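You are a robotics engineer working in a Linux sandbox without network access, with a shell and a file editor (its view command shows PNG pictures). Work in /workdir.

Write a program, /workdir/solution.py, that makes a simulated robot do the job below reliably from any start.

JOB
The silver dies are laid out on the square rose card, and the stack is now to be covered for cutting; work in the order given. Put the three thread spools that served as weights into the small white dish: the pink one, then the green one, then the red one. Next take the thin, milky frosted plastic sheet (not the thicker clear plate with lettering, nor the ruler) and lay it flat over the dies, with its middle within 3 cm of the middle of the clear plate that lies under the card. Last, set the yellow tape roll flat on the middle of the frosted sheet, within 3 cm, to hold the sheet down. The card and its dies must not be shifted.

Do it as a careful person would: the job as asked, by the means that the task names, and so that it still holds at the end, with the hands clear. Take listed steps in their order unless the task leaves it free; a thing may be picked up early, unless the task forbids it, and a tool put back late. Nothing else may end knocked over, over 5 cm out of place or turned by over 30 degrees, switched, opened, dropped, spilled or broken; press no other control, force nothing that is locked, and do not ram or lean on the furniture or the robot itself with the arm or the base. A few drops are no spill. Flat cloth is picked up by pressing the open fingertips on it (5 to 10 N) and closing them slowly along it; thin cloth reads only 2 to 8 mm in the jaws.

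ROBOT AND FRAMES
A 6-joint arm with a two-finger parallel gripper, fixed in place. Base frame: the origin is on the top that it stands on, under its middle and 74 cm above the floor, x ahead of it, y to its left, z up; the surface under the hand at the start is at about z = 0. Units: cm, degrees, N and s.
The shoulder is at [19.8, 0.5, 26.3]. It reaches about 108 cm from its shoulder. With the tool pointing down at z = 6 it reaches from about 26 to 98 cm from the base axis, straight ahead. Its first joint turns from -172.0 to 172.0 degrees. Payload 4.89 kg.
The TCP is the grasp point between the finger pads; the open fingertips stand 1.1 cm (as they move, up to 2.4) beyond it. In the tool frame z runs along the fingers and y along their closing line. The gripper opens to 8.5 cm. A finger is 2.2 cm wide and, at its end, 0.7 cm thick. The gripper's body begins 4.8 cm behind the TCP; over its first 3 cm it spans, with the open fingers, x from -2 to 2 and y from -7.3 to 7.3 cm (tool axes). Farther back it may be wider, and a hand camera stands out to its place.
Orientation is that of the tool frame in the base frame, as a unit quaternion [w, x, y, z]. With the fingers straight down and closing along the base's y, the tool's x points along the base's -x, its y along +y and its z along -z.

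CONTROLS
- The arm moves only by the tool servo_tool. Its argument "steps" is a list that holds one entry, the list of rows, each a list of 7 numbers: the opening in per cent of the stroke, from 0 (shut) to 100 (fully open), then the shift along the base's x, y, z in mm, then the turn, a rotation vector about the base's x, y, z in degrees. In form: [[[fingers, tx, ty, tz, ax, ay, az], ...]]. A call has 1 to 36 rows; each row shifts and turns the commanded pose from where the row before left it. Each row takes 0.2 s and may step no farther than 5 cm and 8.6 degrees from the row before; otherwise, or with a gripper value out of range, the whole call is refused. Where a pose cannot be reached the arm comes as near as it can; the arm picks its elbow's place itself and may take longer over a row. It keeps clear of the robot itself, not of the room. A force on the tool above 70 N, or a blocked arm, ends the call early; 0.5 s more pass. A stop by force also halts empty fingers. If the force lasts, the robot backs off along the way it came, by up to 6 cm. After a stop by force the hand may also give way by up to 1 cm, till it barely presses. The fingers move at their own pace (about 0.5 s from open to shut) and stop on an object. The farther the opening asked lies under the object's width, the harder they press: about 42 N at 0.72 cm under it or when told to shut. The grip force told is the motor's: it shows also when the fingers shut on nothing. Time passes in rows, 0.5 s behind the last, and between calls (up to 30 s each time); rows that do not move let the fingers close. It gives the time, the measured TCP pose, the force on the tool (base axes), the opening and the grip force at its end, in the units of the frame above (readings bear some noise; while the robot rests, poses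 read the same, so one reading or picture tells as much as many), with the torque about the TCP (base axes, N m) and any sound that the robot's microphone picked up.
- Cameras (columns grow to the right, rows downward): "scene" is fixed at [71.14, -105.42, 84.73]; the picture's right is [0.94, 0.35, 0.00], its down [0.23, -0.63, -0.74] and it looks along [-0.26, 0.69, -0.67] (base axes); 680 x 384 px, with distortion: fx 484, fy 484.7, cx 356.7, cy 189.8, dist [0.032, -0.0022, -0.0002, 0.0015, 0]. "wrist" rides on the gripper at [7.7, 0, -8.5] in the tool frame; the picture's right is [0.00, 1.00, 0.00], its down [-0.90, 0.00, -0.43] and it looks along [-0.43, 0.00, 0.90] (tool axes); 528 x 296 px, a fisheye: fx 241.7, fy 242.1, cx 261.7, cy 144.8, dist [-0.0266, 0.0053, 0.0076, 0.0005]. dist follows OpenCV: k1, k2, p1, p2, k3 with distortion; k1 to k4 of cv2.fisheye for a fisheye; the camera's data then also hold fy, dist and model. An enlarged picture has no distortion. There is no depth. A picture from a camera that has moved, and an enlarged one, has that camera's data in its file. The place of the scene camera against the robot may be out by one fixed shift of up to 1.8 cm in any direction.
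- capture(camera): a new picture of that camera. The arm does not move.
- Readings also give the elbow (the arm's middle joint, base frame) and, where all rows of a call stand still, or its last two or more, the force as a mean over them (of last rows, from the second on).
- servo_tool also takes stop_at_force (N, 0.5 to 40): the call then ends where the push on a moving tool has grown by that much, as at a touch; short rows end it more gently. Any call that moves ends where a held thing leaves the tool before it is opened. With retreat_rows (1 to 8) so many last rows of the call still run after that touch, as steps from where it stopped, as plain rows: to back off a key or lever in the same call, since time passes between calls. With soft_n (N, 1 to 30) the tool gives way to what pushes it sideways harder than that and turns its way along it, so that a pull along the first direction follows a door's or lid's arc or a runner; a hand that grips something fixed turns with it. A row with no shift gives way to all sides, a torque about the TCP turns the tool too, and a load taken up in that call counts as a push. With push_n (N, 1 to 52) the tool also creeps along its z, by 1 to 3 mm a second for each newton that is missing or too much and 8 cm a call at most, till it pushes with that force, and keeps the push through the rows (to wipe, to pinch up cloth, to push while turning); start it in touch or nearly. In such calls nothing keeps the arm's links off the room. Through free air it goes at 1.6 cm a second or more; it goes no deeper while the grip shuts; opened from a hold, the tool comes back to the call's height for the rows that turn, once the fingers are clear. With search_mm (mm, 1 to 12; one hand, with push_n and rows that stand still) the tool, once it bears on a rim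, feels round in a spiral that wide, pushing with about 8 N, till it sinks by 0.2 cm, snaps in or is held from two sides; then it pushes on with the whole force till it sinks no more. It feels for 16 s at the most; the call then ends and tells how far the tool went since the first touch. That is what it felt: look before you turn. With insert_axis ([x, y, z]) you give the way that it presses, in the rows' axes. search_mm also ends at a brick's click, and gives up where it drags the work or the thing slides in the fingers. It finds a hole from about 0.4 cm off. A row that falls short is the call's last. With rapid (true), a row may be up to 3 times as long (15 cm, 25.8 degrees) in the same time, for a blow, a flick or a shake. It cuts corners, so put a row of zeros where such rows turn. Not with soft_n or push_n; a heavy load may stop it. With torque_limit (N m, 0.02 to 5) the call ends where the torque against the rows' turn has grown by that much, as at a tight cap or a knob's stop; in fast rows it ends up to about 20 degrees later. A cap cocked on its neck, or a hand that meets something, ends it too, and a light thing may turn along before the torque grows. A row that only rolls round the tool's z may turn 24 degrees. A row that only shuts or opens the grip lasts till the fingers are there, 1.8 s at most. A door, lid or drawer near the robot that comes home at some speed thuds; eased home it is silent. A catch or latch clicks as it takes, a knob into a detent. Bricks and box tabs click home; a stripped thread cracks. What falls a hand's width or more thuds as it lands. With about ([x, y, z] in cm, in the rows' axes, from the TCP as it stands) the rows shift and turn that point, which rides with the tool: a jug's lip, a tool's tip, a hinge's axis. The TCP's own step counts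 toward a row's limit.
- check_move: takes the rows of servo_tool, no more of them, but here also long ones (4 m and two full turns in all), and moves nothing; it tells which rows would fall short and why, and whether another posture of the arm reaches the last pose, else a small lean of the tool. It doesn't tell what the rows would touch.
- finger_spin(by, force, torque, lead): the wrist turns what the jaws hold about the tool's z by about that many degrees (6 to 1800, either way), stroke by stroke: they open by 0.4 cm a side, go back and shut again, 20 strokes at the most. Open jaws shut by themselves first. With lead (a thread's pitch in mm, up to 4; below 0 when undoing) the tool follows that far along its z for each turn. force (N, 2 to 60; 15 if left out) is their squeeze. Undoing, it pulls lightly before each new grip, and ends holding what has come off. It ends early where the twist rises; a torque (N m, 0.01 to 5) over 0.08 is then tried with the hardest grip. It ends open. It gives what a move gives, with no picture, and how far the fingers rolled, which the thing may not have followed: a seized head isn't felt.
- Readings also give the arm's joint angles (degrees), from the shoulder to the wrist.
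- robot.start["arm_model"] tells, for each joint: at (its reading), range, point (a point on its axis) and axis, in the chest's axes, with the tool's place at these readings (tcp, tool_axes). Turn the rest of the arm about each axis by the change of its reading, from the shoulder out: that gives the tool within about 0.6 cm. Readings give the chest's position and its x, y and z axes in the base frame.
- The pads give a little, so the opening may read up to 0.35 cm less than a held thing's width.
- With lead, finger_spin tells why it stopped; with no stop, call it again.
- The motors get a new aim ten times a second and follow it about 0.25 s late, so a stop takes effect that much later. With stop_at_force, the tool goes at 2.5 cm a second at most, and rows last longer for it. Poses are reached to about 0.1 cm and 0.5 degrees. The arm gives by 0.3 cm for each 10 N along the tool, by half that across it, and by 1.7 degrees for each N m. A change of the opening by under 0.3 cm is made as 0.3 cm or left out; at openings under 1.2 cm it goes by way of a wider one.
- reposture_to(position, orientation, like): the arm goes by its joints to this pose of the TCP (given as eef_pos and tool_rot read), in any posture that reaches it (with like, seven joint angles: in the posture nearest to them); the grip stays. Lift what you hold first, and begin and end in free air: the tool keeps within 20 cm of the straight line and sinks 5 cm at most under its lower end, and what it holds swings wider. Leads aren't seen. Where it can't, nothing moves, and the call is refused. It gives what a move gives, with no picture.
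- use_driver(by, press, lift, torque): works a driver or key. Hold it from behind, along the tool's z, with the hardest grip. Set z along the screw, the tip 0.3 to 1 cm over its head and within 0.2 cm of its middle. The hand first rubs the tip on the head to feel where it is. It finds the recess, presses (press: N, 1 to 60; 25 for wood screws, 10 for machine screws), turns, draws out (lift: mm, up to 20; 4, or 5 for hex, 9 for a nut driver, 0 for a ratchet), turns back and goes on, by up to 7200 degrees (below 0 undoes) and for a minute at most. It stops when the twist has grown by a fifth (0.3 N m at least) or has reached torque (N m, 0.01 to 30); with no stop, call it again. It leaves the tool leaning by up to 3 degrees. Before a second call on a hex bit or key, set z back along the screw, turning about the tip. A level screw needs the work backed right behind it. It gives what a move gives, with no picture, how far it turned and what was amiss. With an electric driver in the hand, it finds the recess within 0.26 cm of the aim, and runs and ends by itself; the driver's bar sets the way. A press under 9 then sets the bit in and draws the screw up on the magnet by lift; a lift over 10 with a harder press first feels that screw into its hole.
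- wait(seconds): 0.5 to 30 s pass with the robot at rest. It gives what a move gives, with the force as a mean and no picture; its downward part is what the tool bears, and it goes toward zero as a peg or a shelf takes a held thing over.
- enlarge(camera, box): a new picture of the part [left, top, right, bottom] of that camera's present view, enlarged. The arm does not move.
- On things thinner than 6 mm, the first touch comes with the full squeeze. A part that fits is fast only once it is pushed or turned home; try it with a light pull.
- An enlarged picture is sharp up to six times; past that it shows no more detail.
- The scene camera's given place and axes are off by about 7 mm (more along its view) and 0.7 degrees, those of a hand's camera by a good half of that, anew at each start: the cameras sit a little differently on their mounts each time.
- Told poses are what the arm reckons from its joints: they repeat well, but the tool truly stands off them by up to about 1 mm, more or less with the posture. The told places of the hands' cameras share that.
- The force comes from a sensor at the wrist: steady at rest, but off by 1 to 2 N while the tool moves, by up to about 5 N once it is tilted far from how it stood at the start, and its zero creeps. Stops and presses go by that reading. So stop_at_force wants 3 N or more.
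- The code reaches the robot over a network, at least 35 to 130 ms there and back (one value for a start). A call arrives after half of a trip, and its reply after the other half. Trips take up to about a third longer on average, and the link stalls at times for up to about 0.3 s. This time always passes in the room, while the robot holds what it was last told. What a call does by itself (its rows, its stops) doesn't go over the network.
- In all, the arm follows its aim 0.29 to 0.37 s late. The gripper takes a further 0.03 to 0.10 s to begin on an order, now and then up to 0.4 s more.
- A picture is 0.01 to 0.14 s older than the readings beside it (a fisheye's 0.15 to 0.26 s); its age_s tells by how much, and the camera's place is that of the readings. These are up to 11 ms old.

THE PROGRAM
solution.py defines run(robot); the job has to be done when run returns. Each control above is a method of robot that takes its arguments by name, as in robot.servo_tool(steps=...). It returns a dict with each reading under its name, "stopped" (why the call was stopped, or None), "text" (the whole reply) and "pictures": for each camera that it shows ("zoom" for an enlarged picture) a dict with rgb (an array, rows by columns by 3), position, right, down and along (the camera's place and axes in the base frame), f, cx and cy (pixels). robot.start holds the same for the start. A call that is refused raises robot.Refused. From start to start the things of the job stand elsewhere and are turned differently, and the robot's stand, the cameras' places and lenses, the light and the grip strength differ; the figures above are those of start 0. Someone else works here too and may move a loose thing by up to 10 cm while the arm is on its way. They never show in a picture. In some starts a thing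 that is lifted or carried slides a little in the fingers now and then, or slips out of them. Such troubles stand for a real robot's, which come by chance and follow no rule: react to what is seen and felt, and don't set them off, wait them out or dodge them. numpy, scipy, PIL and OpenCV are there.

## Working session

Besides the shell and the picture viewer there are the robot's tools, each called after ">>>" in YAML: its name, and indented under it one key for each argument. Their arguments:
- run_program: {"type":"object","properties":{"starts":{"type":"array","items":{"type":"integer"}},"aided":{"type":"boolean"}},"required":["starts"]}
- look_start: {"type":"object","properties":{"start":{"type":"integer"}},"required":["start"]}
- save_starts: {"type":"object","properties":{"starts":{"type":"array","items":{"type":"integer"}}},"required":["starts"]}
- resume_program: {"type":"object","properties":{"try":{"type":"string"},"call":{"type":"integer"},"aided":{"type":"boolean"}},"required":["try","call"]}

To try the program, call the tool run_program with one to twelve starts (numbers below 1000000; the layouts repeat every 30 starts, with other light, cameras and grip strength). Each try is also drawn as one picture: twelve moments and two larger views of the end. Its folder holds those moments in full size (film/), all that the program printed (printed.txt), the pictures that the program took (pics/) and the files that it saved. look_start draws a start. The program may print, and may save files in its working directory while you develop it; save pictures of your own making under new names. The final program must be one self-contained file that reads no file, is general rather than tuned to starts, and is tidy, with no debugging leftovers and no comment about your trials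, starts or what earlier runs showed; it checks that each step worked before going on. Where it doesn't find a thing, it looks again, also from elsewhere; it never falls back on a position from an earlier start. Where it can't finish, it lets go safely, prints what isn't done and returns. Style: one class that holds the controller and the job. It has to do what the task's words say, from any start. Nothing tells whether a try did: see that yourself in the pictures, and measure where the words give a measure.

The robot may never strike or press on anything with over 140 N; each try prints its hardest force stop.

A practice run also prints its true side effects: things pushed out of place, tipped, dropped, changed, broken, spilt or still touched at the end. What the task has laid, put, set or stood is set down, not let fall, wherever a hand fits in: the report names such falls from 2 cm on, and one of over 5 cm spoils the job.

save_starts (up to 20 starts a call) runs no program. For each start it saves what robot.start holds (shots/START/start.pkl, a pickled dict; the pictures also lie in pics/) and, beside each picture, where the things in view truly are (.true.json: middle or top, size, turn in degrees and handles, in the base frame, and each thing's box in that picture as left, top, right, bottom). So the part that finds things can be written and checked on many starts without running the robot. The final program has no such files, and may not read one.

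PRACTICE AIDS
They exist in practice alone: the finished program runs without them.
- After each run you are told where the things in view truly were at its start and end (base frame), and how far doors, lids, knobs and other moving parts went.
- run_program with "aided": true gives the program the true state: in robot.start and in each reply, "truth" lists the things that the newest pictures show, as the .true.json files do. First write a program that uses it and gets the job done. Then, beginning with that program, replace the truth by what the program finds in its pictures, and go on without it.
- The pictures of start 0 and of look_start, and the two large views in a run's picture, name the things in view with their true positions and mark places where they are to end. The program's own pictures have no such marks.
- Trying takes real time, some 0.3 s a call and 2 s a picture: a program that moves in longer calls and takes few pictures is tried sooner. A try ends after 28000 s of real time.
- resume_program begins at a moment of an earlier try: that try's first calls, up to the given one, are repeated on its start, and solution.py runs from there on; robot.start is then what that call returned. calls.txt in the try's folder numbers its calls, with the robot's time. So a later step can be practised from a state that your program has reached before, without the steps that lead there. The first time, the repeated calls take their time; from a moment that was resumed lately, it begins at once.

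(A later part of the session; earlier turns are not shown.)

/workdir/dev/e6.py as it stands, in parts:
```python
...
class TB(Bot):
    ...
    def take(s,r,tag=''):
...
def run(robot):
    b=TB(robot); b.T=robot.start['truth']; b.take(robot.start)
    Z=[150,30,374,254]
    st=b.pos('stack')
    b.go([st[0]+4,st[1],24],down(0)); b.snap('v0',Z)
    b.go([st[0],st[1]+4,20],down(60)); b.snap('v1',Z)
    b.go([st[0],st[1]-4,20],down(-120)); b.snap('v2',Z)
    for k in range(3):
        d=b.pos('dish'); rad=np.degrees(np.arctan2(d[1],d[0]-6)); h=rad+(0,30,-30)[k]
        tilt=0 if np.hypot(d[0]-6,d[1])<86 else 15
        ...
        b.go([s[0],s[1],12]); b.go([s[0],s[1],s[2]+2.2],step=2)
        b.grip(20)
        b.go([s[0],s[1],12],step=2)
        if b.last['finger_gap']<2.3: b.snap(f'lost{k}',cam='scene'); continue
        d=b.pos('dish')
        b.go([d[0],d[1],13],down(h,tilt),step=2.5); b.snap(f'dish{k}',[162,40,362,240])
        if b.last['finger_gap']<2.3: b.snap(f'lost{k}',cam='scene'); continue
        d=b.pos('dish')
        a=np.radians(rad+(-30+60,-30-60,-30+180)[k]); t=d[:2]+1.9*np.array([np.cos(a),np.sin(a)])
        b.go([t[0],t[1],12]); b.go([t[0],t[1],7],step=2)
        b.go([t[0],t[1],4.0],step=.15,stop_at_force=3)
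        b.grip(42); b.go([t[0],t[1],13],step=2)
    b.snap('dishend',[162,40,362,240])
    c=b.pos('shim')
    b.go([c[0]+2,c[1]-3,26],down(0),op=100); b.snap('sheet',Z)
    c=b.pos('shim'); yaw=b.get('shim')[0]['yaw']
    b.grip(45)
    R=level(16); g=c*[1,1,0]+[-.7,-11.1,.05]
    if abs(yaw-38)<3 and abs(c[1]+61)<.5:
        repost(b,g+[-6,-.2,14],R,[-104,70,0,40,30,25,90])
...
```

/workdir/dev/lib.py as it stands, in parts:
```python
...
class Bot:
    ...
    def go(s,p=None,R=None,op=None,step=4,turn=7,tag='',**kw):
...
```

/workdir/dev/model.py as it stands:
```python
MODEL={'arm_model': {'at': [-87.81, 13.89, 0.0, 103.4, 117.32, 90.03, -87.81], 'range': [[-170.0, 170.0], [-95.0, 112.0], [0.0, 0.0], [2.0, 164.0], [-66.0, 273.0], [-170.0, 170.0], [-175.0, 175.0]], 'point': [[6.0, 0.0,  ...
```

>>> run_program:
  starts: [27,1,3,4]
  aided: true

```text
start 27: the program ran to its end; ended at 155 s after 84 calls; force stops 0; side effects: thread spool was let fall 2 cm into its place; picture: runs/011_start27/film.png
truly, at the start (base frame, cm): thread spool middle [62.7, -48.3, 2.8], turned 0.0 degrees; small white dish middle [76.6, 1.1, 1.8], turned -116.0 degrees; thread spool middle [69.1, -50.7, 2.8], turned 0.0 degrees; thread spool middle [66.3, -41.0, 2.8], turned 0.0 degrees; frosted plastic shim middle [22.6, -61.0, 0.0], turned 38.0 degrees; stack of plate, topper and dies top [64.9, -48.2, 0.7], turned -1.0 degrees; washi tape roll middle [96.2, -54.2, 0.8], turned 62.0 degrees; clear grid ruler middle [27.6, -36.5, 0.1], turned 113.0 degrees; smooth top plate middle [-5.5, -58.5, 0.2], turned 89.0 degrees
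truly, at the end (base frame, cm): thread spool middle [78.0, 2.2, 3.0], turned 24.0 degrees; small white dish middle [76.8, 1.2, 1.8], turned -116.0 degrees; thread spool middle [76.8, -0.6, 2.9], turned 37.0 degrees; thread spool middle [75.0, 1.9, 3.2], turned -9.0 degrees; frosted plastic shim middle [65.0, -48.1, 0.7], turned 0.0 degrees; stack of plate, topper and dies top [64.9, -48.2, 0.7], turned -1.0 degrees; washi tape roll middle [65.0, -48.2, 1.5], turned 61.0 degrees; rose spray die middle [62.9, -48.0, 0.6], turned -2.0 degrees; pink rose topper card middle [64.9, -46.1, 0.6], turned -2.0 degrees; scored cutting plate middle [64.9, -48.2, 0.4], turned -1.0 degrees; brown non-stick liner middle [61.6, -47.6, 0.0], turned 0.0 degrees; pink silicone mat middle [63.7, -44.2, 0.1], turned 0.0 degrees; rosebud die middle [69.8, -45.8, 0.6], turned -2.0 degrees; rose and bud die middle [68.9, -50.6, 0.6], turned -2.0 degrees; double rose die middle [60.7, -42.2, 0.6], turned -2.0 degrees; single rose die middle [66.4, -41.0, 0.6], turned -2.0 degrees

start 1: the program ran to its end; ended at 151 s after 84 calls; force stops 0; side effects: none; picture: runs/011_start1/film.png
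truly, at the start (base frame, cm): thread spool middle [67.7, -48.3, 2.8], turned 0.0 degrees; small white dish middle [86.0, -21.0, 1.8], turned 7.0 degrees; thread spool middle [74.1, -50.7, 2.8], turned 0.0 degrees; thread spool middle [71.3, -41.0, 2.8], turned 0.0 degrees; frosted plastic shim middle [27.6, -61.0, 0.0], turned 38.0 degrees; stack of plate, topper and dies top [69.9, -48.2, 0.7], turned -1.0 degrees; washi tape roll middle [93.5, -35.9, 0.8], turned 18.0 degrees; clear grid ruler middle [32.6, -36.5, 0.1], turned 113.0 degrees; blue ball stylus middle [55.8, -20.6, 0.5], turned 3.0 degrees
truly, at the end (base frame, cm): thread spool middle [87.7, -20.6, 3.0], turned 17.0 degrees; small white dish middle [86.2, -20.9, 1.8], turned 7.0 degrees; thread spool middle [85.9, -22.5, 3.0], turned 41.0 degrees; thread spool middle [84.9, -19.8, 2.9], turned -31.0 degrees; frosted plastic shim middle [69.8, -48.1, 0.7], turned -1.0 degrees; stack of plate, topper and dies top [69.9, -48.2, 0.7], turned -1.0 degrees; washi tape roll middle [69.8, -48.1, 1.5], turned 20.0 degrees; rose spray die middle [67.9, -48.0, 0.6], turned -2.0 degrees; pink rose topper card middle [69.9, -46.1, 0.6], turned -2.0 degrees; scored cutting plate middle [69.9, -48.2, 0.4], turned -1.0 degrees; rose and bud die middle [73.8, -50.6, 0.6], turned -2.0 degrees; rosebud die middle [74.8, -45.8, 0.6], turned -2.0 degrees; brown non-stick liner middle [66.6, -47.6, 0.0], turned 0.0 degrees; pink silicone mat middle [68.7, -44.2, 0.1], turned 0.0 degrees; single rose die middle [71.4, -41.0, 0.6], turned -2.0 degrees; double rose die middle [65.7, -42.2, 0.6], turned -2.0 degrees

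start 3: the program ran to its end; ended at 160 s after 84 calls; force stops 0; side effects: none; picture: runs/011_start3/film.png
truly, at the start (base frame, cm): thread spool middle [57.7, -48.3, 2.8], turned 0.0 degrees; small white dish middle [60.5, -4.6, 1.8], turned 157.0 degrees; thread spool middle [64.1, -50.7, 2.8], turned 0.0 degrees; thread spool middle [61.3, -41.0, 2.8], turned 0.0 degrees; frosted plastic shim middle [17.6, -61.0, 0.0], turned 38.0 degrees; stack of plate, topper and dies top [59.9, -48.2, 0.7], turned -1.0 degrees; washi tape roll middle [90.6, -46.5, 0.8], turned -21.0 degrees; clear grid ruler middle [22.6, -36.5, 0.1], turned 113.0 degrees; cutter power button middle [-24.4, -42.3, 11.9], slid to -0.0 (shut 0.0, open 0.2); smooth top plate middle [-10.5, -58.5, 0.2], turned 89.0 degrees; cutter pause button middle [-24.4, -38.8, 11.9], slid to -0.0 (shut 0.0, open 0.2); die cutting machine middle [-23.0, -36.5, 6.1], turned 0.0 degrees
truly, at the end (base frame, cm): thread spool middle [62.1, -3.9, 2.9], turned 16.0 degrees; small white dish middle [60.6, -4.7, 1.8], turned 157.0 degrees; thread spool middle [60.4, -6.4, 2.9], turned 47.0 degrees; thread spool middle [59.3, -3.8, 2.9], turned -12.0 degrees; frosted plastic shim middle [60.1, -48.1, 0.7], turned 0.0 degrees; stack of plate, topper and dies top [59.9, -48.2, 0.7], turned -1.0 degrees; washi tape roll middle [60.1, -48.1, 1.5], turned -20.0 degrees; pink rose topper card middle [59.9, -46.1, 0.6], turned -2.0 degrees; rose spray die middle [57.9, -48.0, 0.6], turned -2.0 degrees; scored cutting plate middle [59.9, -48.2, 0.4], turned -1.0 degrees; rose and bud die middle [63.8, -50.6, 0.6], turned -2.0 degrees; rosebud die middle [64.8, -45.8, 0.6], turned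 -2.0 degrees; pink silicone mat middle [58.7, -44.2, 0.1], turned 0.0 degrees; brown non-stick liner middle [56.6, -47.6, 0.0], turned 0.0 degrees; single rose die middle [61.4, -41.1, 0.6], turned -2.0 degrees; double rose die middle [55.7, -42.2, 0.6], turned -2.0 degrees
truly, parts that move: cutter power button slides from 0 (shut) to 2 (open) mm: -0 at the start, -0 to -0 on the way, -0 at the end; cutter pause button slides from 0 (shut) to 2 (open) mm: -0 at the start, -0 to -0 on the way, -0 at the end

start 4: the program ran to its end; ended at 161 s after 84 calls; force stops 0; side effects: none; picture: runs/011_start4/film.png
truly, at the start (base frame, cm): thread spool middle [67.7, -48.3, 2.8], turned 0.0 degrees; small white dish middle [75.9, -3.9, 1.8], turned -111.0 degrees; thread spool middle [74.1, -50.7, 2.8], turned 0.0 degrees; thread spool middle [71.3, -41.0, 2.8], turned 0.0 degrees; frosted plastic shim middle [27.6, -61.0, 0.0], turned 38.0 degrees; stack of plate, topper and dies top [69.9, -48.2, 0.7], turned -1.0 degrees; washi tape roll middle [97.0, -40.2, 0.8], turned -1.0 degrees; clear grid ruler middle [32.6, -36.5, 0.1], turned 113.0 degrees; cutter power button middle [-14.4, -42.3, 11.9], slid to -0.0 (shut 0.0, open 0.2); cutter pause button middle [-14.4, -38.8, 11.9], slid to -0.0 (shut 0.0, open 0.2); cutter reverse button middle [-14.4, -35.2, 11.9], slid to -0.0 (shut 0.0, open 0.2); smooth top plate middle [-0.5, -58.5, 0.2], turned 89.0 degrees
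truly, at the end (base frame, cm): thread spool middle [77.5, -3.3, 2.9], turned 22.0 degrees; small white dish middle [76.0, -3.9, 1.8], turned -111.0 degrees; thread spool middle [76.0, -5.6, 2.9], turned 54.0 degrees; thread spool middle [74.4, -3.2, 2.9], turned -9.0 degrees; frosted plastic shim middle [70.0, -48.0, 0.7], turned 1.0 degrees; stack of plate, topper and dies top [69.9, -48.2, 0.7], turned -1.0 degrees; washi tape roll middle [70.0, -48.0, 1.5], turned -15.0 degrees; pink rose topper card middle [69.9, -46.1, 0.6], turned -2.0 degrees; rose spray die middle [67.9, -48.1, 0.6], turned -2.0 degrees; scored cutting plate middle [69.9, -48.2, 0.4], turned -1.0 degrees; rosebud die middle [74.8, -45.8, 0.6], turned -2.0 degrees; rose and bud die middle [73.8, -50.6, 0.6], turned -2.0 degrees; pink silicone mat middle [68.7, -44.2, 0.1], turned 0.0 degrees; brown non-stick liner middle [66.6, -47.6, 0.0], turned 0.0 degrees; single rose die middle [71.4, -41.0, 0.6], turned -2.0 degrees; double rose die middle [65.7, -42.2, 0.6], turned -2.0 degrees
truly, parts that move: cutter power button slides from 0 (shut) to 2 (open) mm: -0 at the start, -0 to -0 on the way, -0 at the end; cutter pause button slides from 0 (shut) to 2 (open) mm: -0 at the start, -0 to -0 on the way, -0 at the end; cutter reverse button slides from 0 (shut) to 2 (open) mm: -0 at the start, -0 to -0 on the way, -0 at the end
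```

```bash
cd /workdir/runs; cut -c1-170 011_start27/log.txt
```

```text
 t 0.0 p [21.74, -46.71, 31.19] F [0.0, 0.0, 0.0] gap 8.53 gf 0.1  []
 t 3.2 p [68.92, -48.09, 23.97] F [-0.4, 0.3, -0.3] gap 8.53 gf 0.2  []
snap v0 t 3.2 p [68.92, -48.09, 23.97] F [-0.4, 0.3, -0.3] gap 8.53 gf 0.2  []
 t 5.8 p [64.88, -44.27, 20.01] F [0.2, 0.0, 0.0] gap 8.53 gf 0.0  []
snap v1 t 5.8 p [64.88, -44.27, 20.01] F [0.2, 0.0, 0.0] gap 8.53 gf 0.0  []
 t 8.6 p [64.87, -47.15, 20.02] F [-0.2, 0.1, -0.1] gap 8.53 gf 0.0  []
snap v2 t 8.6 p [64.87, -47.15, 20.02] F [-0.2, 0.1, -0.1] gap 8.53 gf 0.0  []
 t 13.6 p [62.78, -48.2, 12.03] F [0.0, -0.1, 0.4] gap 4.73 gf 0.0  []
snap sp0 t 13.6 p [62.78, -48.2, 12.03] F [0.0, -0.1, 0.4] gap 4.73 gf 0.0  []
 t 14.6 p [62.78, -48.33, 12.05] F [-0.4, 0.1, 0.6] gap 4.73 gf 0.1  []
 t 16.1 p [62.6, -48.26, 4.97] F [-0.2, -0.1, -0.2] gap 4.73 gf 0.0  []
grip t 17.7 p [62.6, -48.27, 4.99] F [0.1, -0.8, 1.1] gap 2.75 gf 31.6  []
      MOVED thread spool0 ([62.7, -48.2, 2.8], 0.0, 1) rel [-0.08  0.09  2.19]
 t 19.2 p [62.72, -48.3, 11.98] F [-0.3, -0.2, -0.1] gap 2.75 gf 31.8  []
      MOVED thread spool0 ([62.9, -48.2, 9.8], 0.0, 1) rel [-0.14  0.14  2.18]
 t 24.1 p [76.61, 1.09, 12.99] F [-0.5, -0.3, -0.7] gap 2.75 gf 31.4  []
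      MOVED thread spool0 ([76.7, 1.2, 10.9], 20.0, 1) rel [-0.09  0.11  2.09]
snap dish0 t 24.1 p [76.61, 1.09, 12.99] F [-0.5, -0.3, -0.7] gap 2.75 gf 31.4  []
 t 25.1 p [78.27, 2.08, 12.09] F [-0.3, -0.1, -0.1] gap 2.75 gf 31.9  []
      MOVED thread spool0 ([78.4, 2.2, 9.9], 20.0, 0) rel [-0.13  0.14  2.19]
 t 26.4 p [78.23, 2.1, 7.0] F [0.2, 0.2, -0.6] gap 2.75 gf 31.5  []
      MOVED thread spool0 ([78.3, 2.2, 4.8], 20.0, 0) rel [-0.07  0.11  2.2 ]
 t 29.8 p [78.27, 2.07, 5.42] F [0.0, 0.2, -0.2] gap 2.75 gf 31.6 STOP stopped in row 14: the force on the tool changed by as much as was asked; the commanded pose now li
      MOVED thread spool0 ([78.3, 2.2, 3.3], 20.0, 0) rel [-0.03  0.14  2.12]
grip t 31.3 p [78.27, 2.07, 5.41] F [-0.1, 0.3, -0.5] gap 3.6 gf 0.2  []
      MOVED thread spool0 ([78.0, 2.0, 3.0], 21.0, 8) rel [ 0.27 -0.05  2.41]
 t 32.8 p [78.18, 2.08, 12.98] F [0.2, 0.7, -0.9] gap 3.6 gf 0.1  []
 t 36.3 p [69.08, -50.76, 12.02] F [0.2, 0.9, -0.5] gap 4.67 gf 0.1  []
snap sp1 t 36.3 p [69.08, -50.76, 12.02] F [0.2, 0.9, -0.5] gap 4.67 gf 0.1  []
 t 37.3 p [69.12, -50.64, 12.01] F [-0.4, 0.5, -0.2] gap 4.67 gf 0.1  []
 t 38.8 p [69.05, -50.7, 4.95] F [0.1, 0.2, -0.4] gap 4.67 gf 0.1  []
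grip t 40.3 p [69.04, -50.7, 4.99] F [-0.2, 0.1, -0.2] gap 2.75 gf 32.4  []
      MOVED thread spool1 ([69.2, -50.7, 2.8], 0.0, 0) rel [-0.15  0.05  2.19]
 t 41.8 p [69.07, -50.71, 11.96] F [-0.2, 0.3, -0.4] gap 2.75 gf 31.7  []
      MOVED thread spool1 ([69.2, -50.7, 9.8], 0.0, 0) rel [-0.12  0.04  2.16]
 t 46.9 p [76.64, 1.15, 12.99] F [-0.2, -0.4, -0.2] gap 2.75 gf 32.5  []
      MOVED thread spool1 ([76.7, 1.2, 10.8], 50.0, 0) rel [-0.08  0.02  2.19]
snap dish1 t 46.9 p [76.64, 1.15, 12.99] F [-0.2, -0.4, -0.2] gap 2.75 gf 32.5  []
 t 47.9 p [76.62, -0.81, 12.05] F [0.1, 0.4, -0.5] gap 2.75 gf 31.4  []
      MOVED thread spool1 ([76.7, -0.7, 9.9], 50.0, 0) rel [-0.12  0.06  2.15]
 t 49.2 p [76.7, -0.84, 7.39] F [-3.2, -0.6, 7.7] gap 2.75 gf 32.5  []
      MOVED small white dish ([76.7, 1.1, 1.8], -116.0, 0) rel [-0.96  1.68  5.59]
      MOVED thread spool1 ([76.8, -0.7, 5.2], 50.0, 0) rel [-0.15  0.07  2.19]
 t 50.3 p [76.7, -0.84, 7.4] F [-1.1, -0.2, 1.0] gap 2.75 gf 32.5 STOP stopped in row 3: the force on the tool changed by as much as was asked; the commanded pose now lie
grip t 51.9 p [76.6, -0.79, 7.4] F [0.2, 0.3, 0.0] gap 3.6 gf 0.2  []
      MOVED thread spool0 ([77.9, 2.2, 3.0], 25.0, 9) rel [-2.64  1.94  4.38]
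      MOVED thread spool1 ([76.5, -0.1, 3.0], 45.0, 8) rel [-0.27  0.67  4.4 ]
 t 53.1 p [76.65, -0.82, 12.97] F [0.2, -0.1, -0.6] gap 3.6 gf 0.1  []
 t 56.1 p [66.33, -41.0, 11.95] F [-0.4, 0.6, -0.4] gap 4.67 gf 0.1  []
snap sp2 t 56.1 p [66.33, -41.0, 11.95] F [-0.4, 0.6, -0.4] gap 4.67 gf 0.1  []
 t 57.1 p [66.33, -40.97, 12.05] F [0.1, 0.4, -0.3] gap 4.67 gf 0.1  []
 t 58.6 p [66.27, -41.07, 4.95] F [-0.4, 0.0, 0.5] gap 4.67 gf 0.1  []
grip t 60.1 p [66.27, -41.06, 4.99] F [-0.4, -0.1, 1.3] gap 2.75 gf 32.4  []
 t 61.6 p [66.28, -40.93, 12.0] F [-0.3, 0.2, -0.5] gap 2.75 gf 32.5  []
      MOVED thread spool2 ([66.3, -40.9, 9.8], 0.0, 0) rel [-0.01  0.03  2.2 ]
 t 65.9 p [76.74, 1.22, 13.03] F [0.0, -0.4, -0.4] gap 2.75 gf 31.7  []
      MOVED thread spool2 ([76.7, 1.3, 10.8], -9.0, 0) rel [0.08 0.05 2.23]
snap dish2 t 65.9 p [76.74, 1.22, 13.03] F [0.0, -0.4, -0.4] gap 2.75 gf 31.7  []
 t 66.9 p [75.05, 1.99, 12.1] F [0.5, -0.1, 0.3] gap 2.75 gf 32.7  []
      MOVED thread spool2 ([75.1, 2.1, 9.9], -9.0, 0) rel [0.02 0.12 2.2 ]
 t 68.2 p [75.06, 1.99, 6.93] F [-0.1, 0.7, -0.6] gap 2.75 gf 31.6  []
      MOVED thread spool0 ([78.1, 2.2, 3.0], 25.0, 9) rel [-2.55  1.65  3.94]
      MOVED small white dish ([76.8, 1.2, 1.8], -116.0, 0) rel [-1.9   0.14  5.13]
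      MOVED thread spool1 ([76.8, -0.6, 2.9], 36.0, 0) rel [-2.77 -1.43  4.03]
      MOVED thread spool2 ([74.9, 2.2, 4.9], -8.0, 5) rel [0.24 0.1  2.03]
 t 71.4 p [75.08, 1.97, 5.42] F [-0.1, 0.1, 0.5] gap 2.75 gf 31.7 STOP stopped in row 13: the force on the tool changed by as much as was asked; the commanded pose now li
      MOVED thread spool1 ([76.8, -0.6, 2.9], 37.0, 0) rel [-2.75 -1.42  2.52]
      MOVED thread spool2 ([74.9, 2.2, 3.3], -8.0, 5) rel [0.27 0.11 2.12]
grip t 72.7 p [75.08, 1.98, 5.42] F [-0.2, 0.5, 0.0] gap 3.6 gf 0.1  []
      MOVED thread spool0 ([78.0, 2.2, 3.0], 24.0, 9) rel [-2.44  1.61  2.43]
      MOVED thread spool2 ([75.0, 1.9, 3.2], -9.0, 11) rel [ 0.03 -0.11  2.22]
 t 74.2 p [74.99, 2.0, 12.99] F [-0.4, 0.1, -0.1] gap 3.6 gf 0.0  []
snap dishend t 74.2 p [74.99, 2.0, 12.99] F [-0.4, 0.1, -0.1] gap 3.6 gf 0.0  []
 t 79.6 p [24.63, -63.92, 25.9] F [0.0, 0.2, -0.6] gap 8.53 gf 0.2  []
snap sheet t 79.6 p [24.63, -63.92, 25.9] F [0.0, 0.2, -0.6] gap 8.53 gf 0.2  []
grip t 81.4 p [24.62, -63.92, 25.9] F [0.3, 0.0, -0.7] gap 3.8 gf 0.1  []
ik [-109.26   77.41    0.     29.69   17.09   35.25   90.  ] 7.370155988445972e-13
repost t 85.7 p [15.92, -72.3, 14.09] F [-2.7, 1.5, -2.1] gap 3.8 gf 0.0  []
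 t 92.0 p [15.88, -72.29, 0.08] F [-3.3, 1.1, -1.9] gap 3.8 gf 0.2  []
 t 95.1 p [21.9, -72.06, 0.04] F [-3.0, 0.7, -2.3] gap 3.8 gf 0.0  []
grip t 96.8 p [21.88, -72.06, 0.09] F [-3.1, 1.4, 1.1] gap 0.09 gf 28.0  []
      MOVED frosted plastic shim ([22.6, -61.0, 0.1], 38.0, 0) rel [-10.46   0.01   3.66]
 t 98.3 p [21.97, -72.13, 3.98] F [-2.8, 1.0, -2.5] gap 0.09 gf 27.4  []
      MOVED frosted plastic shim ([22.6, -61.0, 3.9], 39.0, 0) rel [-10.52   0.04   3.69]
 t 100.6 p [24.88, -63.11, 10.14] F [-2.8, 0.2, -2.7] gap 0.09 gf 28.4  []
      MOVED frosted plastic shim ([25.5, -52.0, 10.1], 39.0, 0) rel [-10.48   0.03   3.73]
ik [-72.95  48.51   0.    97.39  55.9  -40.06  90.  ] 5.310555359267121e-14
repost t 102.9 p [56.9, -57.03, 11.97] F [-2.3, 0.3, -1.8] gap 0.09 gf 28.1  []
      MOVED frosted plastic shim ([64.4, -48.7, 11.9], 0.0, 0) rel [-10.6    0.05   3.66]
snap held t 102.9 p [56.9, -57.03, 11.97] F [-2.3, 0.3, -1.8] gap 0.09 gf 28.1  []
snap heldw t 102.9 p [56.9, -57.03, 11.97] F [-2.3, 0.3, -1.8] gap 0.09 gf 28.1  []
 t 105.6 p [57.8, -56.51, 9.35] F [-1.4, 0.6, -1.6] gap 0.09 gf 27.7  []
      MOVED frosted plastic shim ([64.9, -48.2, 7.0], 0.0, 18) rel [-10.57   0.08   3.64]
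 t 107.9 p [57.81, -56.55, 5.68] F [-1.5, 1.1, -1.6] gap 0.09 gf 27.5  []
      MOVED frosted plastic shim ([65.0, -48.3, 3.4], 0.0, 18) rel [-10.55   0.01   3.69]
 t 108.8 p [57.83, -56.55, 5.56] F [-1.6, 1.2, -1.8] gap 0.09 gf 27.8  []
      MOVED frosted plastic shim ([65.0, -48.3, 3.2], 0.0, 18) rel [-10.55   0.07   3.72]
path t 109.9 p [57.98, -56.5, 5.77] F [-1.5, 1.1, -1.6] gap 1.48 gf 0.6  []
      MOVED frosted plastic shim ([65.0, -48.2, 2.9], 0.0, 16) rel [-10.56   0.59   3.81]
path t 112.6 p [58.59, -56.68, 5.95] F [-1.0, 1.0, -2.0] gap 5.08 gf 0.2  []
      MOVED frosted plastic shim ([65.0, -48.1, 2.2], 0.0, 11) rel [-10.76   1.21   3.38]
path t 114.9 p [58.68, -56.68, 4.75] F [-0.9, 0.5, -0.7] gap 5.08 gf 0.0  []
      MOVED frosted plastic shim ([65.2, -48.1, 1.6], 0.0, 7) rel [-10.71  -0.51   3.34]
 t 120.2 p [54.12, -56.72, 4.77] F [-0.8, 1.0, -1.1] gap 5.08 gf 0.0  []
      MOVED frosted plastic shim ([65.0, -48.1, 0.7], 0.0, 0) rel [-12.38  -1.91   7.22]
 t 122.5 p [51.74, -56.47, 18.69] F [-0.9, 0.6, -1.4] gap 5.05 gf 0.1  []
ik [-47.21  44.51   0.    57.87 102.37  90.   -47.2 ] 3.574745496983615e-14
repost t 126.1 p [68.93, -48.19, 23.96] F [0.1, 0.4, 0.1] gap 5.05 gf 0.1  []
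      MOVED leaf trio die ([70.6, -42.4, 0.6], -3.0, 0) rel [-1.61  5.75 23.37]
grip t 127.8 p [68.92, -48.18, 23.94] F [-0.1, 0.6, 0.3] gap 8.53 gf 0.1  []
 t 128.8 p [68.94, -48.21, 24.07] F [0.0, 0.4, -0.1] gap 8.53 gf 0.0  []
snap laid t 128.8 p [68.94, -48.21, 24.07] F [0.0, 0.4, -0.1] gap 8.53 gf 0.0  []
tilt 40 [-41.49  90.94   0.    14.85 143.96  77.   164.03]
 t 133.2 p [68.9, -48.24, 24.04] F [0.0, 0.3, -0.8] gap 8.53 gf 0.1  []
 t 136.7 p [92.94, -52.87, 12.59] F [-0.9, 0.5, -1.2] gap 6.84 gf 0.0  []
snap tape0 t 136.7 p [92.94, -52.87, 12.59] F [-0.9, 0.5, -1.2] gap 6.84 gf 0.0  []
 t 137.9 p [95.43, -53.88, 6.63] F [-0.6, 1.1, -0.9] gap 6.84 gf 0.1  []
 t 140.4 p [95.41, -53.91, 2.51] F [-0.5, 1.0, -0.9] gap 6.84 gf 0.0  []
grip t 141.9 p [95.41, -53.91, 2.54] F [-0.6, 1.3, -0.4] gap 4.84 gf 33.0  []
      MOVED washi tape roll ([96.3, -54.1, 0.8], 62.0, 0) rel [-0.43 -0.13  1.91]
 t 143.4 p [95.43, -53.92, 7.58] F [-0.3, 0.9, -1.7] gap 4.84 gf 32.2  []
      MOVED washi tape roll ([96.3, -54.1, 5.8], 62.0, 0) rel [-0.47 -0.13  1.93]
snap tapeheld t 143.4 p [95.43, -53.92, 7.58] F [-0.3, 0.9, -1.7] gap 4.84 gf 32.2  []
 t 146.8 p [64.1, -47.92, 7.62] F [-0.5, 0.3, -1.5] gap 4.84 gf 32.8  []
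      MOVED washi tape roll ([65.0, -48.1, 5.9], 61.0, 0) rel [-0.41 -0.15  1.9 ]
 t 147.7 p [64.09, -47.92, 4.58] F [-0.6, 1.0, -0.8] gap 4.84 gf 32.8  []
      MOVED washi tape roll ([65.0, -48.2, 2.8], 61.0, 0) rel [-0.41 -0.06  1.97]
 t 151.7 p [64.14, -47.96, 3.24] F [-0.9, 0.7, -0.4] gap 4.84 gf 32.6 STOP stopped in row 17: the force on the tool changed by as much as was asked; the commanded pose no
      MOVED washi tape roll ([65.0, -48.2, 1.5], 61.0, 0) rel [-0.44 -0.07  1.91]
      MOVED rose and bud die ([68.9, -50.6, 0.6], -2.0, 0) rel [2.44 0.79 5.48]
grip t 153.2 p [64.14, -47.96, 3.24] F [-0.6, 1.0, -0.9] gap 5.97 gf 0.0  []
 t 154.7 p [64.05, -47.92, 17.25] F [-0.8, 1.3, -1.1] gap 5.97 gf 0.0  []
snap end t 154.7 p [64.05, -47.92, 17.25] F [-0.8, 1.3, -1.1] gap 5.97 gf 0.0  []
```

```bash
cd /workdir/dev; python3 - <<'E'
s=open('e6.py').read()
s=s.replace("""t=d[:2]+1.9*np.array([np.cos(a),np.sin(a)])
        b.go([t[0],t[1],12]); b.go([t[0],t[1],7],step=2)
        b.go([t[0],t[1],4.0],step=.15,stop_at_force=3)
""","""u=np.array([np.cos(a),np.sin(a)]); t=d[:2]+(1.7,2.2,2.3)[k]*u
        b.go([t[0],t[1],12]); b.go([t[0],t[1],6.2],step=.5,stop_at_force=3)
        t=d[:2]+1.65*u
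        b.go([t[0],t[1],5.4],step=.2,stop_at_force=3)
        b.go([t[0],t[1],4.5],step=.1,stop_at_force=3)
""")
s=s.replace("b.T=robot.start['truth']; b.take(robot.start)","b.T=robot.start['truth']; b.take(robot.start)")
open('e6.py','w').write(s)
E
cat lib.py model.py e6.py > ../solution.py; cd ../runs; for s in 1 3 4; do echo == $s; grep -E "MOVED.*( die| card|plate|mat|liner|ruler|stylus)" -B3 011_start$s/log.txt | grep -v spool | cut -c1-120; done
```

```text
== 1
 t 120.0 p [56.63, -56.45, 18.69] F [-0.7, 1.9, -0.7] gap 5.05 gf 0.0  []
ik [-44.62  51.45   0.    45.27  96.72  90.   -44.63] 4.593985268387305e-14
repost t 123.7 p [73.89, -48.25, 24.01] F [0.0, 1.3, -0.7] gap 5.05 gf 0.1  []
      MOVED leaf trio die ([75.6, -42.4, 0.6], -3.0, 0) rel [-1.8   5.9  23.39]
== 3
 t 41.1 p [64.1, -50.66, 5.05] F [-0.3, -0.3, 0.7] gap 4.72 gf 0.1  []
grip t 42.6 p [64.1, -50.66, 5.08] F [-0.2, -0.5, 1.6] gap 2.76 gf 25.0  []
      MOVED rose spray die ([57.9, -48.1, 0.6], -2.0, 0) rel [6.67 0.33 4.52]
--
 t 61.3 p [61.42, -40.98, 11.99] F [0.0, -0.3, 0.5] gap 4.72 gf 0.1  []
 t 62.9 p [61.29, -41.0, 5.0] F [-0.1, -0.2, 0.6] gap 4.72 gf 0.0  []
grip t 64.4 p [61.29, -41.0, 5.01] F [0.0, 0.1, 1.2] gap 2.76 gf 25.4  []
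      MOVED single rose die ([61.4, -41.1, 0.6], -2.0, 0) rel [-0.14 -0.03  4.41]
      MOVED rose spray die ([57.9, -48.0, 0.6], -2.0, 0) rel [ 0.81 -7.71  4.46]
--
 t 127.4 p [46.65, -56.48, 18.8] F [2.6, 3.3, 4.3] gap 5.04 gf 0.0  []
ik [-50.02  38.71   0.    67.98 106.7   90.   -50.02] 3.2332858844059645e-14
repost t 130.9 p [63.95, -48.19, 24.0] F [-0.6, 0.3, 0.1] gap 5.04 gf 0.1  []
      MOVED leaf trio die ([65.6, -42.4, 0.6], -2.0, 0) rel [-1.61  5.74 23.41]
== 4
 t 17.4 p [67.71, -48.28, 5.0] F [0.6, -0.1, -0.4] gap 4.71 gf 0.0  []
grip t 18.9 p [67.71, -48.29, 5.01] F [0.1, 0.0, 0.4] gap 2.76 gf 29.8  []
      MOVED rose spray die ([67.9, -48.1, 0.6], -2.0, 0) rel [-0.12  0.21  4.41]
--
 t 128.7 p [56.62, -56.45, 18.77] F [3.2, -0.3, -3.1] gap 5.05 gf 0.1  []
ik [-44.63  51.44   0.    45.25  96.69  90.01 -44.63] 4.0244014559542136e-14
repost t 132.4 p [73.95, -48.17, 23.97] F [0.1, 0.9, 0.0] gap 5.05 gf 0.0  []
      MOVED leaf trio die ([75.7, -42.4, 0.6], -2.0, 0) rel [-1.77  5.68 23.39]
```

>>> run_program:
  starts: [2,5,6,7,8,9,10,11,12,13]
  aided: true

```text
start 2: the program ran to its end; ended at 158 s after 87 calls; force stops 0; side effects: none; picture: runs/012_start2/film.png
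truly, at the start (base frame, cm): thread spool middle [62.7, -48.3, 2.8], turned 0.0 degrees; small white dish middle [83.2, -10.5, 1.8], turned -50.0 degrees; thread spool middle [69.1, -50.7, 2.8], turned 0.0 degrees; thread spool middle [66.3, -41.0, 2.8], turned 0.0 degrees; frosted plastic shim middle [22.6, -61.0, 0.0], turned 38.0 degrees; stack of plate, topper and dies top [64.9, -48.2, 0.7], turned -1.0 degrees; washi tape roll middle [91.7, -42.4, 0.8], turned 105.0 degrees
truly, at the end (base frame, cm): thread spool middle [84.7, -9.9, 2.9], turned 13.0 degrees; small white dish middle [83.2, -10.5, 1.8], turned -50.0 degrees; thread spool middle [83.0, -12.0, 2.9], turned 43.0 degrees; thread spool middle [81.9, -9.4, 2.9], turned -14.0 degrees; frosted plastic shim middle [65.3, -48.0, 0.7], turned 0.0 degrees; stack of plate, topper and dies top [64.9, -48.2, 0.7], turned -1.0 degrees; washi tape roll middle [65.3, -48.1, 1.5], turned 105.0 degrees; pink rose topper card middle [64.9, -46.1, 0.6], turned -2.0 degrees; rose spray die middle [62.9, -48.0, 0.6], turned -2.0 degrees; scored cutting plate middle [64.9, -48.2, 0.4], turned -1.0 degrees; rose and bud die middle [68.8, -50.6, 0.6], turned -2.0 degrees; rosebud die middle [69.8, -45.8, 0.6], turned -2.0 degrees; pink silicone mat middle [63.7, -44.2, 0.1], turned 0.0 degrees; brown non-stick liner middle [61.6, -47.6, 0.0], turned 0.0 degrees; single rose die middle [66.4, -40.9, 0.6], turned -2.0 degrees; leaf trio die middle [70.7, -42.4, 0.6], turned -2.0 degrees

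start 5: the program ran to its end; ended at 165 s after 87 calls; force stops 0; side effects: none; picture: runs/012_start5/film.png
truly, at the start (base frame, cm): thread spool middle [62.7, -48.3, 2.8], turned 0.0 degrees; small white dish middle [64.0, -5.5, 1.8], turned 114.0 degrees; thread spool middle [69.1, -50.7, 2.8], turned 0.0 degrees; thread spool middle [66.3, -41.0, 2.8], turned 0.0 degrees; frosted plastic shim middle [22.6, -61.0, 0.0], turned 38.0 degrees; stack of plate, topper and dies top [64.9, -48.2, 0.7], turned -1.0 degrees; washi tape roll middle [93.5, -41.4, 0.8], turned 31.0 degrees; blue ball stylus middle [50.8, -20.6, 0.5], turned 3.0 degrees
truly, at the end (base frame, cm): thread spool middle [65.6, -4.8, 2.9], turned 14.0 degrees; small white dish middle [64.0, -5.5, 1.8], turned 114.0 degrees; thread spool middle [64.0, -7.2, 2.9], turned 45.0 degrees; thread spool middle [62.8, -4.5, 2.9], turned -15.0 degrees; frosted plastic shim middle [64.6, -48.1, 0.7], turned -2.0 degrees; stack of plate, topper and dies top [64.9, -48.2, 0.7], turned -1.0 degrees; washi tape roll middle [64.6, -48.1, 1.5], turned 31.0 degrees; rose spray die middle [62.9, -48.0, 0.6], turned -2.0 degrees; pink rose topper card middle [64.9, -46.1, 0.6], turned -2.0 degrees; scored cutting plate middle [64.9, -48.2, 0.4], turned -1.0 degrees; rose and bud die middle [68.8, -50.6, 0.6], turned -2.0 degrees; rosebud die middle [69.8, -45.8, 0.6], turned -2.0 degrees; brown non-stick liner middle [61.6, -47.6, 0.0], turned 0.0 degrees; pink silicone mat middle [63.7, -44.2, 0.1], turned 0.0 degrees; double rose die middle [60.7, -42.2, 0.6], turned -2.0 degrees; single rose die middle [66.5, -40.9, 0.6], turned -2.0 degrees

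start 6: the program ran to its end; ended at 154 s after 87 calls; force stops 0; side effects: none; picture: runs/012_start6/film.png
truly, at the start (base frame, cm): thread spool middle [62.7, -48.3, 2.8], turned 0.0 degrees; small white dish middle [75.2, -17.4, 1.8], turned 87.0 degrees; thread spool middle [69.1, -50.7, 2.8], turned 0.0 degrees; thread spool middle [66.3, -41.0, 2.8], turned 0.0 degrees; frosted plastic shim middle [22.6, -61.0, 0.0], turned 38.0 degrees; stack of plate, topper and dies top [64.9, -48.2, 0.7], turned -1.0 degrees; washi tape roll middle [93.0, -34.7, 0.8], turned 11.0 degrees; clear grid ruler middle [27.6, -36.5, 0.1], turned 113.0 degrees; double rose die middle [60.7, -42.2, 0.6], turned -2.0 degrees; blue ball stylus middle [50.8, -20.6, 0.5], turned 3.0 degrees; brown non-stick liner middle [61.6, -47.6, 0.0], turned 0.0 degrees; rose spray die middle [62.9, -48.0, 0.6], turned -2.0 degrees; pink silicone mat middle [63.7, -44.2, 0.1], turned 0.0 degrees; pink rose topper card middle [64.9, -46.1, 0.6], turned -2.0 degrees; scored cutting plate middle [64.9, -48.2, 0.4], turned -1.0 degrees; single rose die middle [66.4, -41.0, 0.6], turned -2.0 degrees
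truly, at the end (base frame, cm): thread spool middle [76.9, -16.9, 2.9], turned 5.0 degrees; small white dish middle [75.2, -17.4, 1.8], turned 87.0 degrees; thread spool middle [75.0, -19.0, 2.9], turned 44.0 degrees; thread spool middle [74.0, -16.2, 2.9], turned -25.0 degrees; frosted plastic shim middle [64.9, -48.1, 0.7], turned -1.0 degrees; stack of plate, topper and dies top [64.9, -48.2, 0.7], turned -1.0 degrees; washi tape roll middle [65.0, -48.2, 1.5], turned 11.0 degrees; rose spray die middle [62.9, -48.0, 0.6], turned -2.0 degrees; pink rose topper card middle [64.9, -46.1, 0.6], turned -2.0 degrees; scored cutting plate middle [64.9, -48.2, 0.4], turned -1.0 degrees; rose and bud die middle [68.8, -50.6, 0.6], turned -2.0 degrees; rosebud die middle [69.8, -45.8, 0.6], turned -2.0 degrees; brown non-stick liner middle [61.6, -47.6, 0.0], turned 0.0 degrees; pink silicone mat middle [63.7, -44.2, 0.1], turned 0.0 degrees; single rose die middle [66.5, -40.9, 0.6], turned -2.0 degrees; double rose die middle [60.7, -42.2, 0.6], turned -2.0 degrees

start 7: the program ran to its end; ended at 156 s after 87 calls; force stops 0; side effects: none; picture: runs/012_start7/film.png
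truly, at the start (base frame, cm): thread spool middle [62.7, -48.3, 2.8], turned 0.0 degrees; small white dish middle [69.7, -13.8, 1.8], turned 105.0 degrees; thread spool middle [69.1, -50.7, 2.8], turned 0.0 degrees; thread spool middle [66.3, -41.0, 2.8], turned 0.0 degrees; frosted plastic shim middle [22.6, -61.0, 0.0], turned 38.0 degrees; stack of plate, topper and dies top [64.9, -48.2, 0.7], turned -1.0 degrees; washi tape roll middle [94.4, -45.0, 0.8], turned 79.0 degrees; clear grid ruler middle [27.6, -36.5, 0.1], turned 113.0 degrees; blue ball stylus middle [50.8, -20.6, 0.5], turned 3.0 degrees; double rose die middle [60.7, -42.2, 0.6], turned -2.0 degrees; brown non-stick liner middle [61.6, -47.6, 0.0], turned 0.0 degrees; rose spray die middle [62.9, -48.0, 0.6], turned -2.0 degrees; pink silicone mat middle [63.7, -44.2, 0.1], turned 0.0 degrees; pink rose topper card middle [64.9, -46.1, 0.6], turned -2.0 degrees
truly, at the end (base frame, cm): thread spool middle [71.3, -13.3, 2.9], turned 7.0 degrees; small white dish middle [69.7, -13.8, 1.8], turned 105.0 degrees; thread spool middle [69.4, -15.4, 2.9], turned 38.0 degrees; thread spool middle [68.5, -12.7, 2.9], turned -23.0 degrees; frosted plastic shim middle [64.9, -48.0, 0.7], turned -1.0 degrees; stack of plate, topper and dies top [64.9, -48.2, 0.7], turned -1.0 degrees; washi tape roll middle [64.9, -47.9, 1.5], turned 80.0 degrees; rose spray die middle [62.9, -48.1, 0.6], turned -2.0 degrees; pink rose topper card middle [64.9, -46.1, 0.6], turned -2.0 degrees; scored cutting plate middle [64.9, -48.2, 0.4], turned -1.0 degrees; rosebud die middle [69.8, -45.8, 0.6], turned -2.0 degrees; rose and bud die middle [68.8, -50.6, 0.6], turned -2.0 degrees; pink silicone mat middle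 [63.7, -44.2, 0.1], turned 0.0 degrees; brown non-stick liner middle [61.6, -47.6, 0.0], turned 0.0 degrees; single rose die middle [66.4, -41.1, 0.6], turned -2.0 degrees; double rose die middle [60.7, -42.2, 0.6], turned -2.0 degrees

start 8: the program ran to its end; ended at 160 s after 87 calls; force stops 0; side effects: none; picture: runs/012_start8/film.png
truly, at the start (base frame, cm): thread spool middle [57.7, -48.3, 2.8], turned 0.0 degrees; small white dish middle [67.7, -16.1, 1.8], turned 147.0 degrees; thread spool middle [64.1, -50.7, 2.8], turned 0.0 degrees; thread spool middle [61.3, -41.0, 2.8], turned 0.0 degrees; frosted plastic shim middle [17.6, -61.0, 0.0], turned 38.0 degrees; stack of plate, topper and dies top [59.9, -48.2, 0.7], turned -1.0 degrees; washi tape roll middle [85.3, -52.1, 0.8], turned -38.0 degrees; clear grid ruler middle [22.6, -36.5, 0.1], turned 113.0 degrees
truly, at the end (base frame, cm): thread spool middle [69.4, -15.6, 2.9], turned 6.0 degrees; small white dish middle [67.7, -16.1, 1.8], turned 147.0 degrees; thread spool middle [67.4, -17.6, 2.9], turned 35.0 degrees; thread spool middle [66.6, -15.0, 2.9], turned -25.0 degrees; frosted plastic shim middle [60.9, -48.6, 0.7], turned -6.0 degrees; stack of plate, topper and dies top [59.9, -48.2, 0.7], turned -1.0 degrees; washi tape roll middle [60.8, -48.5, 1.5], turned -21.0 degrees; scored cutting plate middle [59.9, -48.2, 0.4], turned -1.0 degrees; pink rose topper card middle [59.9, -46.1, 0.6], turned -2.0 degrees; rose spray die middle [57.9, -48.0, 0.6], turned -2.0 degrees; rose and bud die middle [63.9, -50.6, 0.6], turned -2.0 degrees; rosebud die middle [64.8, -45.8, 0.6], turned -2.0 degrees; pink silicone mat middle [58.7, -44.2, 0.1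], turned 0.0 degrees; brown non-stick liner middle [56.6, -47.6, 0.0], turned 0.0 degrees; leaf trio die middle [65.6, -42.4, 0.6], turned -2.0 degrees; single rose die middle [61.4, -41.0, 0.6], turned -2.0 degrees

start 9: the program ran to its end; ended at 167 s after 87 calls; force stops 0; side effects: none; picture: runs/012_start9/film.png
truly, at the start (base frame, cm): thread spool middle [62.7, -48.3, 2.8], turned 0.0 degrees; small white dish middle [77.2, 3.8, 1.8], turned 131.0 degrees; thread spool middle [69.1, -50.7, 2.8], turned 0.0 degrees; thread spool middle [66.3, -41.0, 2.8], turned 0.0 degrees; frosted plastic shim middle [22.6, -61.0, 0.0], turned 38.0 degrees; stack of plate, topper and dies top [64.9, -48.2, 0.7], turned -1.0 degrees; washi tape roll middle [93.1, -37.7, 0.8], turned -61.0 degrees; clear grid ruler middle [27.6, -36.5, 0.1], turned 113.0 degrees; smooth top plate middle [-5.5, -58.5, 0.2], turned 89.0 degrees; blue ball stylus middle [50.8, -20.6, 0.5], turned 3.0 degrees
truly, at the end (base frame, cm): thread spool middle [78.7, 4.7, 2.9], turned 23.0 degrees; small white dish middle [77.2, 3.8, 1.8], turned 131.0 degrees; thread spool middle [77.4, 2.2, 2.9], turned 59.0 degrees; thread spool middle [75.8, 4.5, 2.9], turned -7.0 degrees; frosted plastic shim middle [64.8, -48.1, 0.7], turned -2.0 degrees; stack of plate, topper and dies top [64.9, -48.2, 0.7], turned -1.0 degrees; washi tape roll middle [64.8, -48.1, 1.5], turned -56.0 degrees; rose spray die middle [62.9, -48.0, 0.6], turned -2.0 degrees; pink rose topper card middle [64.9, -46.1, 0.6], turned -2.0 degrees; scored cutting plate middle [64.9, -48.2, 0.4], turned -1.0 degrees; rose and bud die middle [68.8, -50.6, 0.6], turned -2.0 degrees; rosebud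 die middle [69.8, -45.8, 0.6], turned -2.0 degrees; brown non-stick liner middle [61.6, -47.6, 0.0], turned 0.0 degrees; pink silicone mat middle [63.7, -44.2, 0.1], turned 0.0 degrees; single rose die middle [66.4, -41.0, 0.6], turned -2.0 degrees; double rose die middle [60.7, -42.2, 0.6], turned -2.0 degrees

start 10: the program ran to its end; ended at 165 s after 87 calls; force stops 0; side effects: none; picture: runs/012_start10/film.png
truly, at the start (base frame, cm): thread spool middle [62.7, -48.3, 2.8], turned 0.0 degrees; small white dish middle [84.6, -8.9, 1.8], turned 67.0 degrees; thread spool middle [69.1, -50.7, 2.8], turned 0.0 degrees; thread spool middle [66.3, -41.0, 2.8], turned 0.0 degrees; frosted plastic shim middle [22.6, -61.0, 0.0], turned 38.0 degrees; stack of plate, topper and dies top [64.9, -48.2, 0.7], turned -1.0 degrees; washi tape roll middle [90.9, -51.5, 0.8], turned -39.0 degrees; blue ball stylus middle [50.8, -20.6, 0.5], turned 3.0 degrees
truly, at the end (base frame, cm): thread spool middle [86.2, -8.2, 2.9], turned 13.0 degrees; small white dish middle [84.6, -8.9, 1.8], turned 67.0 degrees; thread spool middle [84.5, -10.6, 2.9], turned 43.0 degrees; thread spool middle [83.3, -7.9, 2.9], turned -16.0 degrees; frosted plastic shim middle [66.2, -48.6, 0.7], turned -5.0 degrees; stack of plate, topper and dies top [64.9, -48.2, 0.7], turned -1.0 degrees; washi tape roll middle [66.2, -48.6, 1.5], turned -40.0 degrees; pink rose topper card middle [64.9, -46.1, 0.6], turned -2.0 degrees; scored cutting plate middle [64.9, -48.2, 0.4], turned -1.0 degrees; rose spray die middle [62.9, -48.0, 0.6], turned -2.0 degrees; rose and bud die middle [68.8, -50.6, 0.6], turned -2.0 degrees; rosebud die middle [69.8, -45.8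, 0.6], turned -2.0 degrees; pink silicone mat middle [63.7, -44.2, 0.1], turned 0.0 degrees; brown non-stick liner middle [61.6, -47.6, 0.0], turned 0.0 degrees; single rose die middle [66.4, -41.1, 0.6], turned -2.0 degrees; leaf trio die middle [70.6, -42.4, 0.6], turned -1.0 degrees

start 11: the program ran to its end; ended at 161 s after 87 calls; force stops 0; side effects: none; picture: runs/012_start11/film.png
truly, at the start (base frame, cm): thread spool middle [57.7, -48.3, 2.8], turned 0.0 degrees; small white dish middle [76.8, -9.5, 1.8], turned -31.0 degrees; thread spool middle [64.1, -50.7, 2.8], turned 0.0 degrees; thread spool middle [61.3, -41.0, 2.8], turned 0.0 degrees; frosted plastic shim middle [17.6, -61.0, 0.0], turned 38.0 degrees; stack of plate, topper and dies top [59.9, -48.2, 0.7], turned -1.0 degrees; washi tape roll middle [90.3, -43.7, 0.8], turned 152.0 degrees; blue ball stylus middle [45.8, -20.6, 0.5], turned 3.0 degrees
truly, at the end (base frame, cm): thread spool middle [78.4, -8.9, 2.9], turned 13.0 degrees; small white dish middle [76.8, -9.5, 1.8], turned -31.0 degrees; thread spool middle [76.6, -11.2, 2.9], turned 42.0 degrees; thread spool middle [75.5, -8.5, 2.9], turned -17.0 degrees; frosted plastic shim middle [59.8, -48.1, 0.7], turned -1.0 degrees; stack of plate, topper and dies top [59.9, -48.2, 0.7], turned -1.0 degrees; washi tape roll middle [59.9, -48.1, 1.5], turned 152.0 degrees; rose spray die middle [57.9, -48.0, 0.6], turned -2.0 degrees; pink rose topper card middle [59.9, -46.1, 0.6], turned -2.0 degrees; scored cutting plate middle [59.9, -48.2, 0.4], turned -1.0 degrees; rose and bud die middle [63.8, -50.6, 0.6], turned -2.0 degrees; rosebud die middle [64.8, -45.8, 0.6], turned -2.0 degrees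; pink silicone mat middle [58.7, -44.2, 0.1], turned 0.0 degrees; brown non-stick liner middle [56.6, -47.6, 0.0], turned 0.0 degrees; single rose die middle [61.4, -41.0, 0.6], turned -2.0 degrees; double rose die middle [55.7, -42.2, 0.6], turned -2.0 degrees

start 12: the program ran to its end; ended at 159 s after 87 calls; force stops 0; side effects: none; picture: runs/012_start12/film.png
truly, at the start (base frame, cm): thread spool middle [62.7, -48.3, 2.8], turned 0.0 degrees; small white dish middle [88.2, -14.1, 1.8], turned -4.0 degrees; thread spool middle [69.1, -50.7, 2.8], turned 0.0 degrees; thread spool middle [66.3, -41.0, 2.8], turned 0.0 degrees; frosted plastic shim middle [22.6, -61.0, 0.0], turned 38.0 degrees; stack of plate, topper and dies top [64.9, -48.2, 0.7], turned -1.0 degrees; washi tape roll middle [94.5, -34.4, 0.8], turned -178.0 degrees; smooth top plate middle [-5.5, -58.5, 0.2], turned 89.0 degrees; clear grid ruler middle [27.6, -36.5, 0.1], turned 113.0 degrees
truly, at the end (base frame, cm): thread spool middle [89.9, -13.5, 2.9], turned 16.0 degrees; small white dish middle [88.2, -14.1, 1.8], turned -4.0 degrees; thread spool middle [88.0, -15.8, 2.9], turned 41.0 degrees; thread spool middle [87.0, -13.1, 2.9], turned -20.0 degrees; frosted plastic shim middle [65.7, -48.7, 0.7], turned -8.0 degrees; stack of plate, topper and dies top [64.9, -48.2, 0.7], turned -1.0 degrees; washi tape roll middle [67.5, -47.9, 1.5], turned 173.0 degrees; rose spray die middle [62.9, -48.0, 0.6], turned -2.0 degrees; scored cutting plate middle [64.9, -48.2, 0.4], turned -1.0 degrees; pink rose topper card middle [64.9, -46.1, 0.6], turned -2.0 degrees; rose and bud die middle [68.8, -50.6, 0.6], turned -2.0 degrees; brown non-stick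 liner middle [61.6, -47.6, 0.0], turned 0.0 degrees; rosebud die middle [69.8, -45.8, 0.6], turned -2.0 degrees; pink silicone mat middle [63.7, -44.2, 0.1], turned 0.0 degrees; double rose die middle [60.7, -42.2, 0.6], turned -2.0 degrees; single rose die middle [66.4, -41.0, 0.6], turned -2.0 degrees

start 13: the program ran to its end; ended at 162 s after 87 calls; force stops 0; side effects: none; picture: runs/012_start13/film.png
truly, at the start (base frame, cm): thread spool middle [62.7, -48.3, 2.8], turned 0.0 degrees; small white dish middle [69.1, -4.3, 1.8], turned -125.0 degrees; thread spool middle [69.1, -50.7, 2.8], turned 0.0 degrees; thread spool middle [66.3, -41.0, 2.8], turned 0.0 degrees; frosted plastic shim middle [22.6, -61.0, 0.0], turned 38.0 degrees; stack of plate, topper and dies top [64.9, -48.2, 0.7], turned -1.0 degrees; washi tape roll middle [88.4, -37.7, 0.8], turned 91.0 degrees; blue ball stylus middle [50.8, -20.6, 0.5], turned 3.0 degrees
truly, at the end (base frame, cm): thread spool middle [70.7, -3.7, 2.9], turned 16.0 degrees; small white dish middle [69.1, -4.3, 1.8], turned -125.0 degrees; thread spool middle [69.1, -6.0, 2.9], turned 47.0 degrees; thread spool middle [67.6, -3.5, 2.9], turned -13.0 degrees; frosted plastic shim middle [65.2, -48.0, 0.7], turned 0.0 degrees; stack of plate, topper and dies top [64.9, -48.2, 0.7], turned -1.0 degrees; washi tape roll middle [65.3, -48.0, 1.5], turned 91.0 degrees; pink rose topper card middle [64.9, -46.1, 0.6], turned -2.0 degrees; rose spray die middle [62.9, -48.0, 0.6], turned -2.0 degrees; scored cutting plate middle [64.9, -48.2, 0.4], turned -1.0 degrees; rose and bud die middle [68.8, -50.7, 0.6], turned -2.0 degrees; rosebud die middle [69.8, -45.8, 0.6],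 turned -2.0 degrees; pink silicone mat middle [63.7, -44.2, 0.1], turned 0.0 degrees; brown non-stick liner middle [61.6, -47.6, 0.0], turned 0.0 degrees; single rose die middle [66.4, -41.1, 0.6], turned -2.0 degrees; leaf trio die middle [70.6, -42.4, 0.6], turned -2.0 degrees
```

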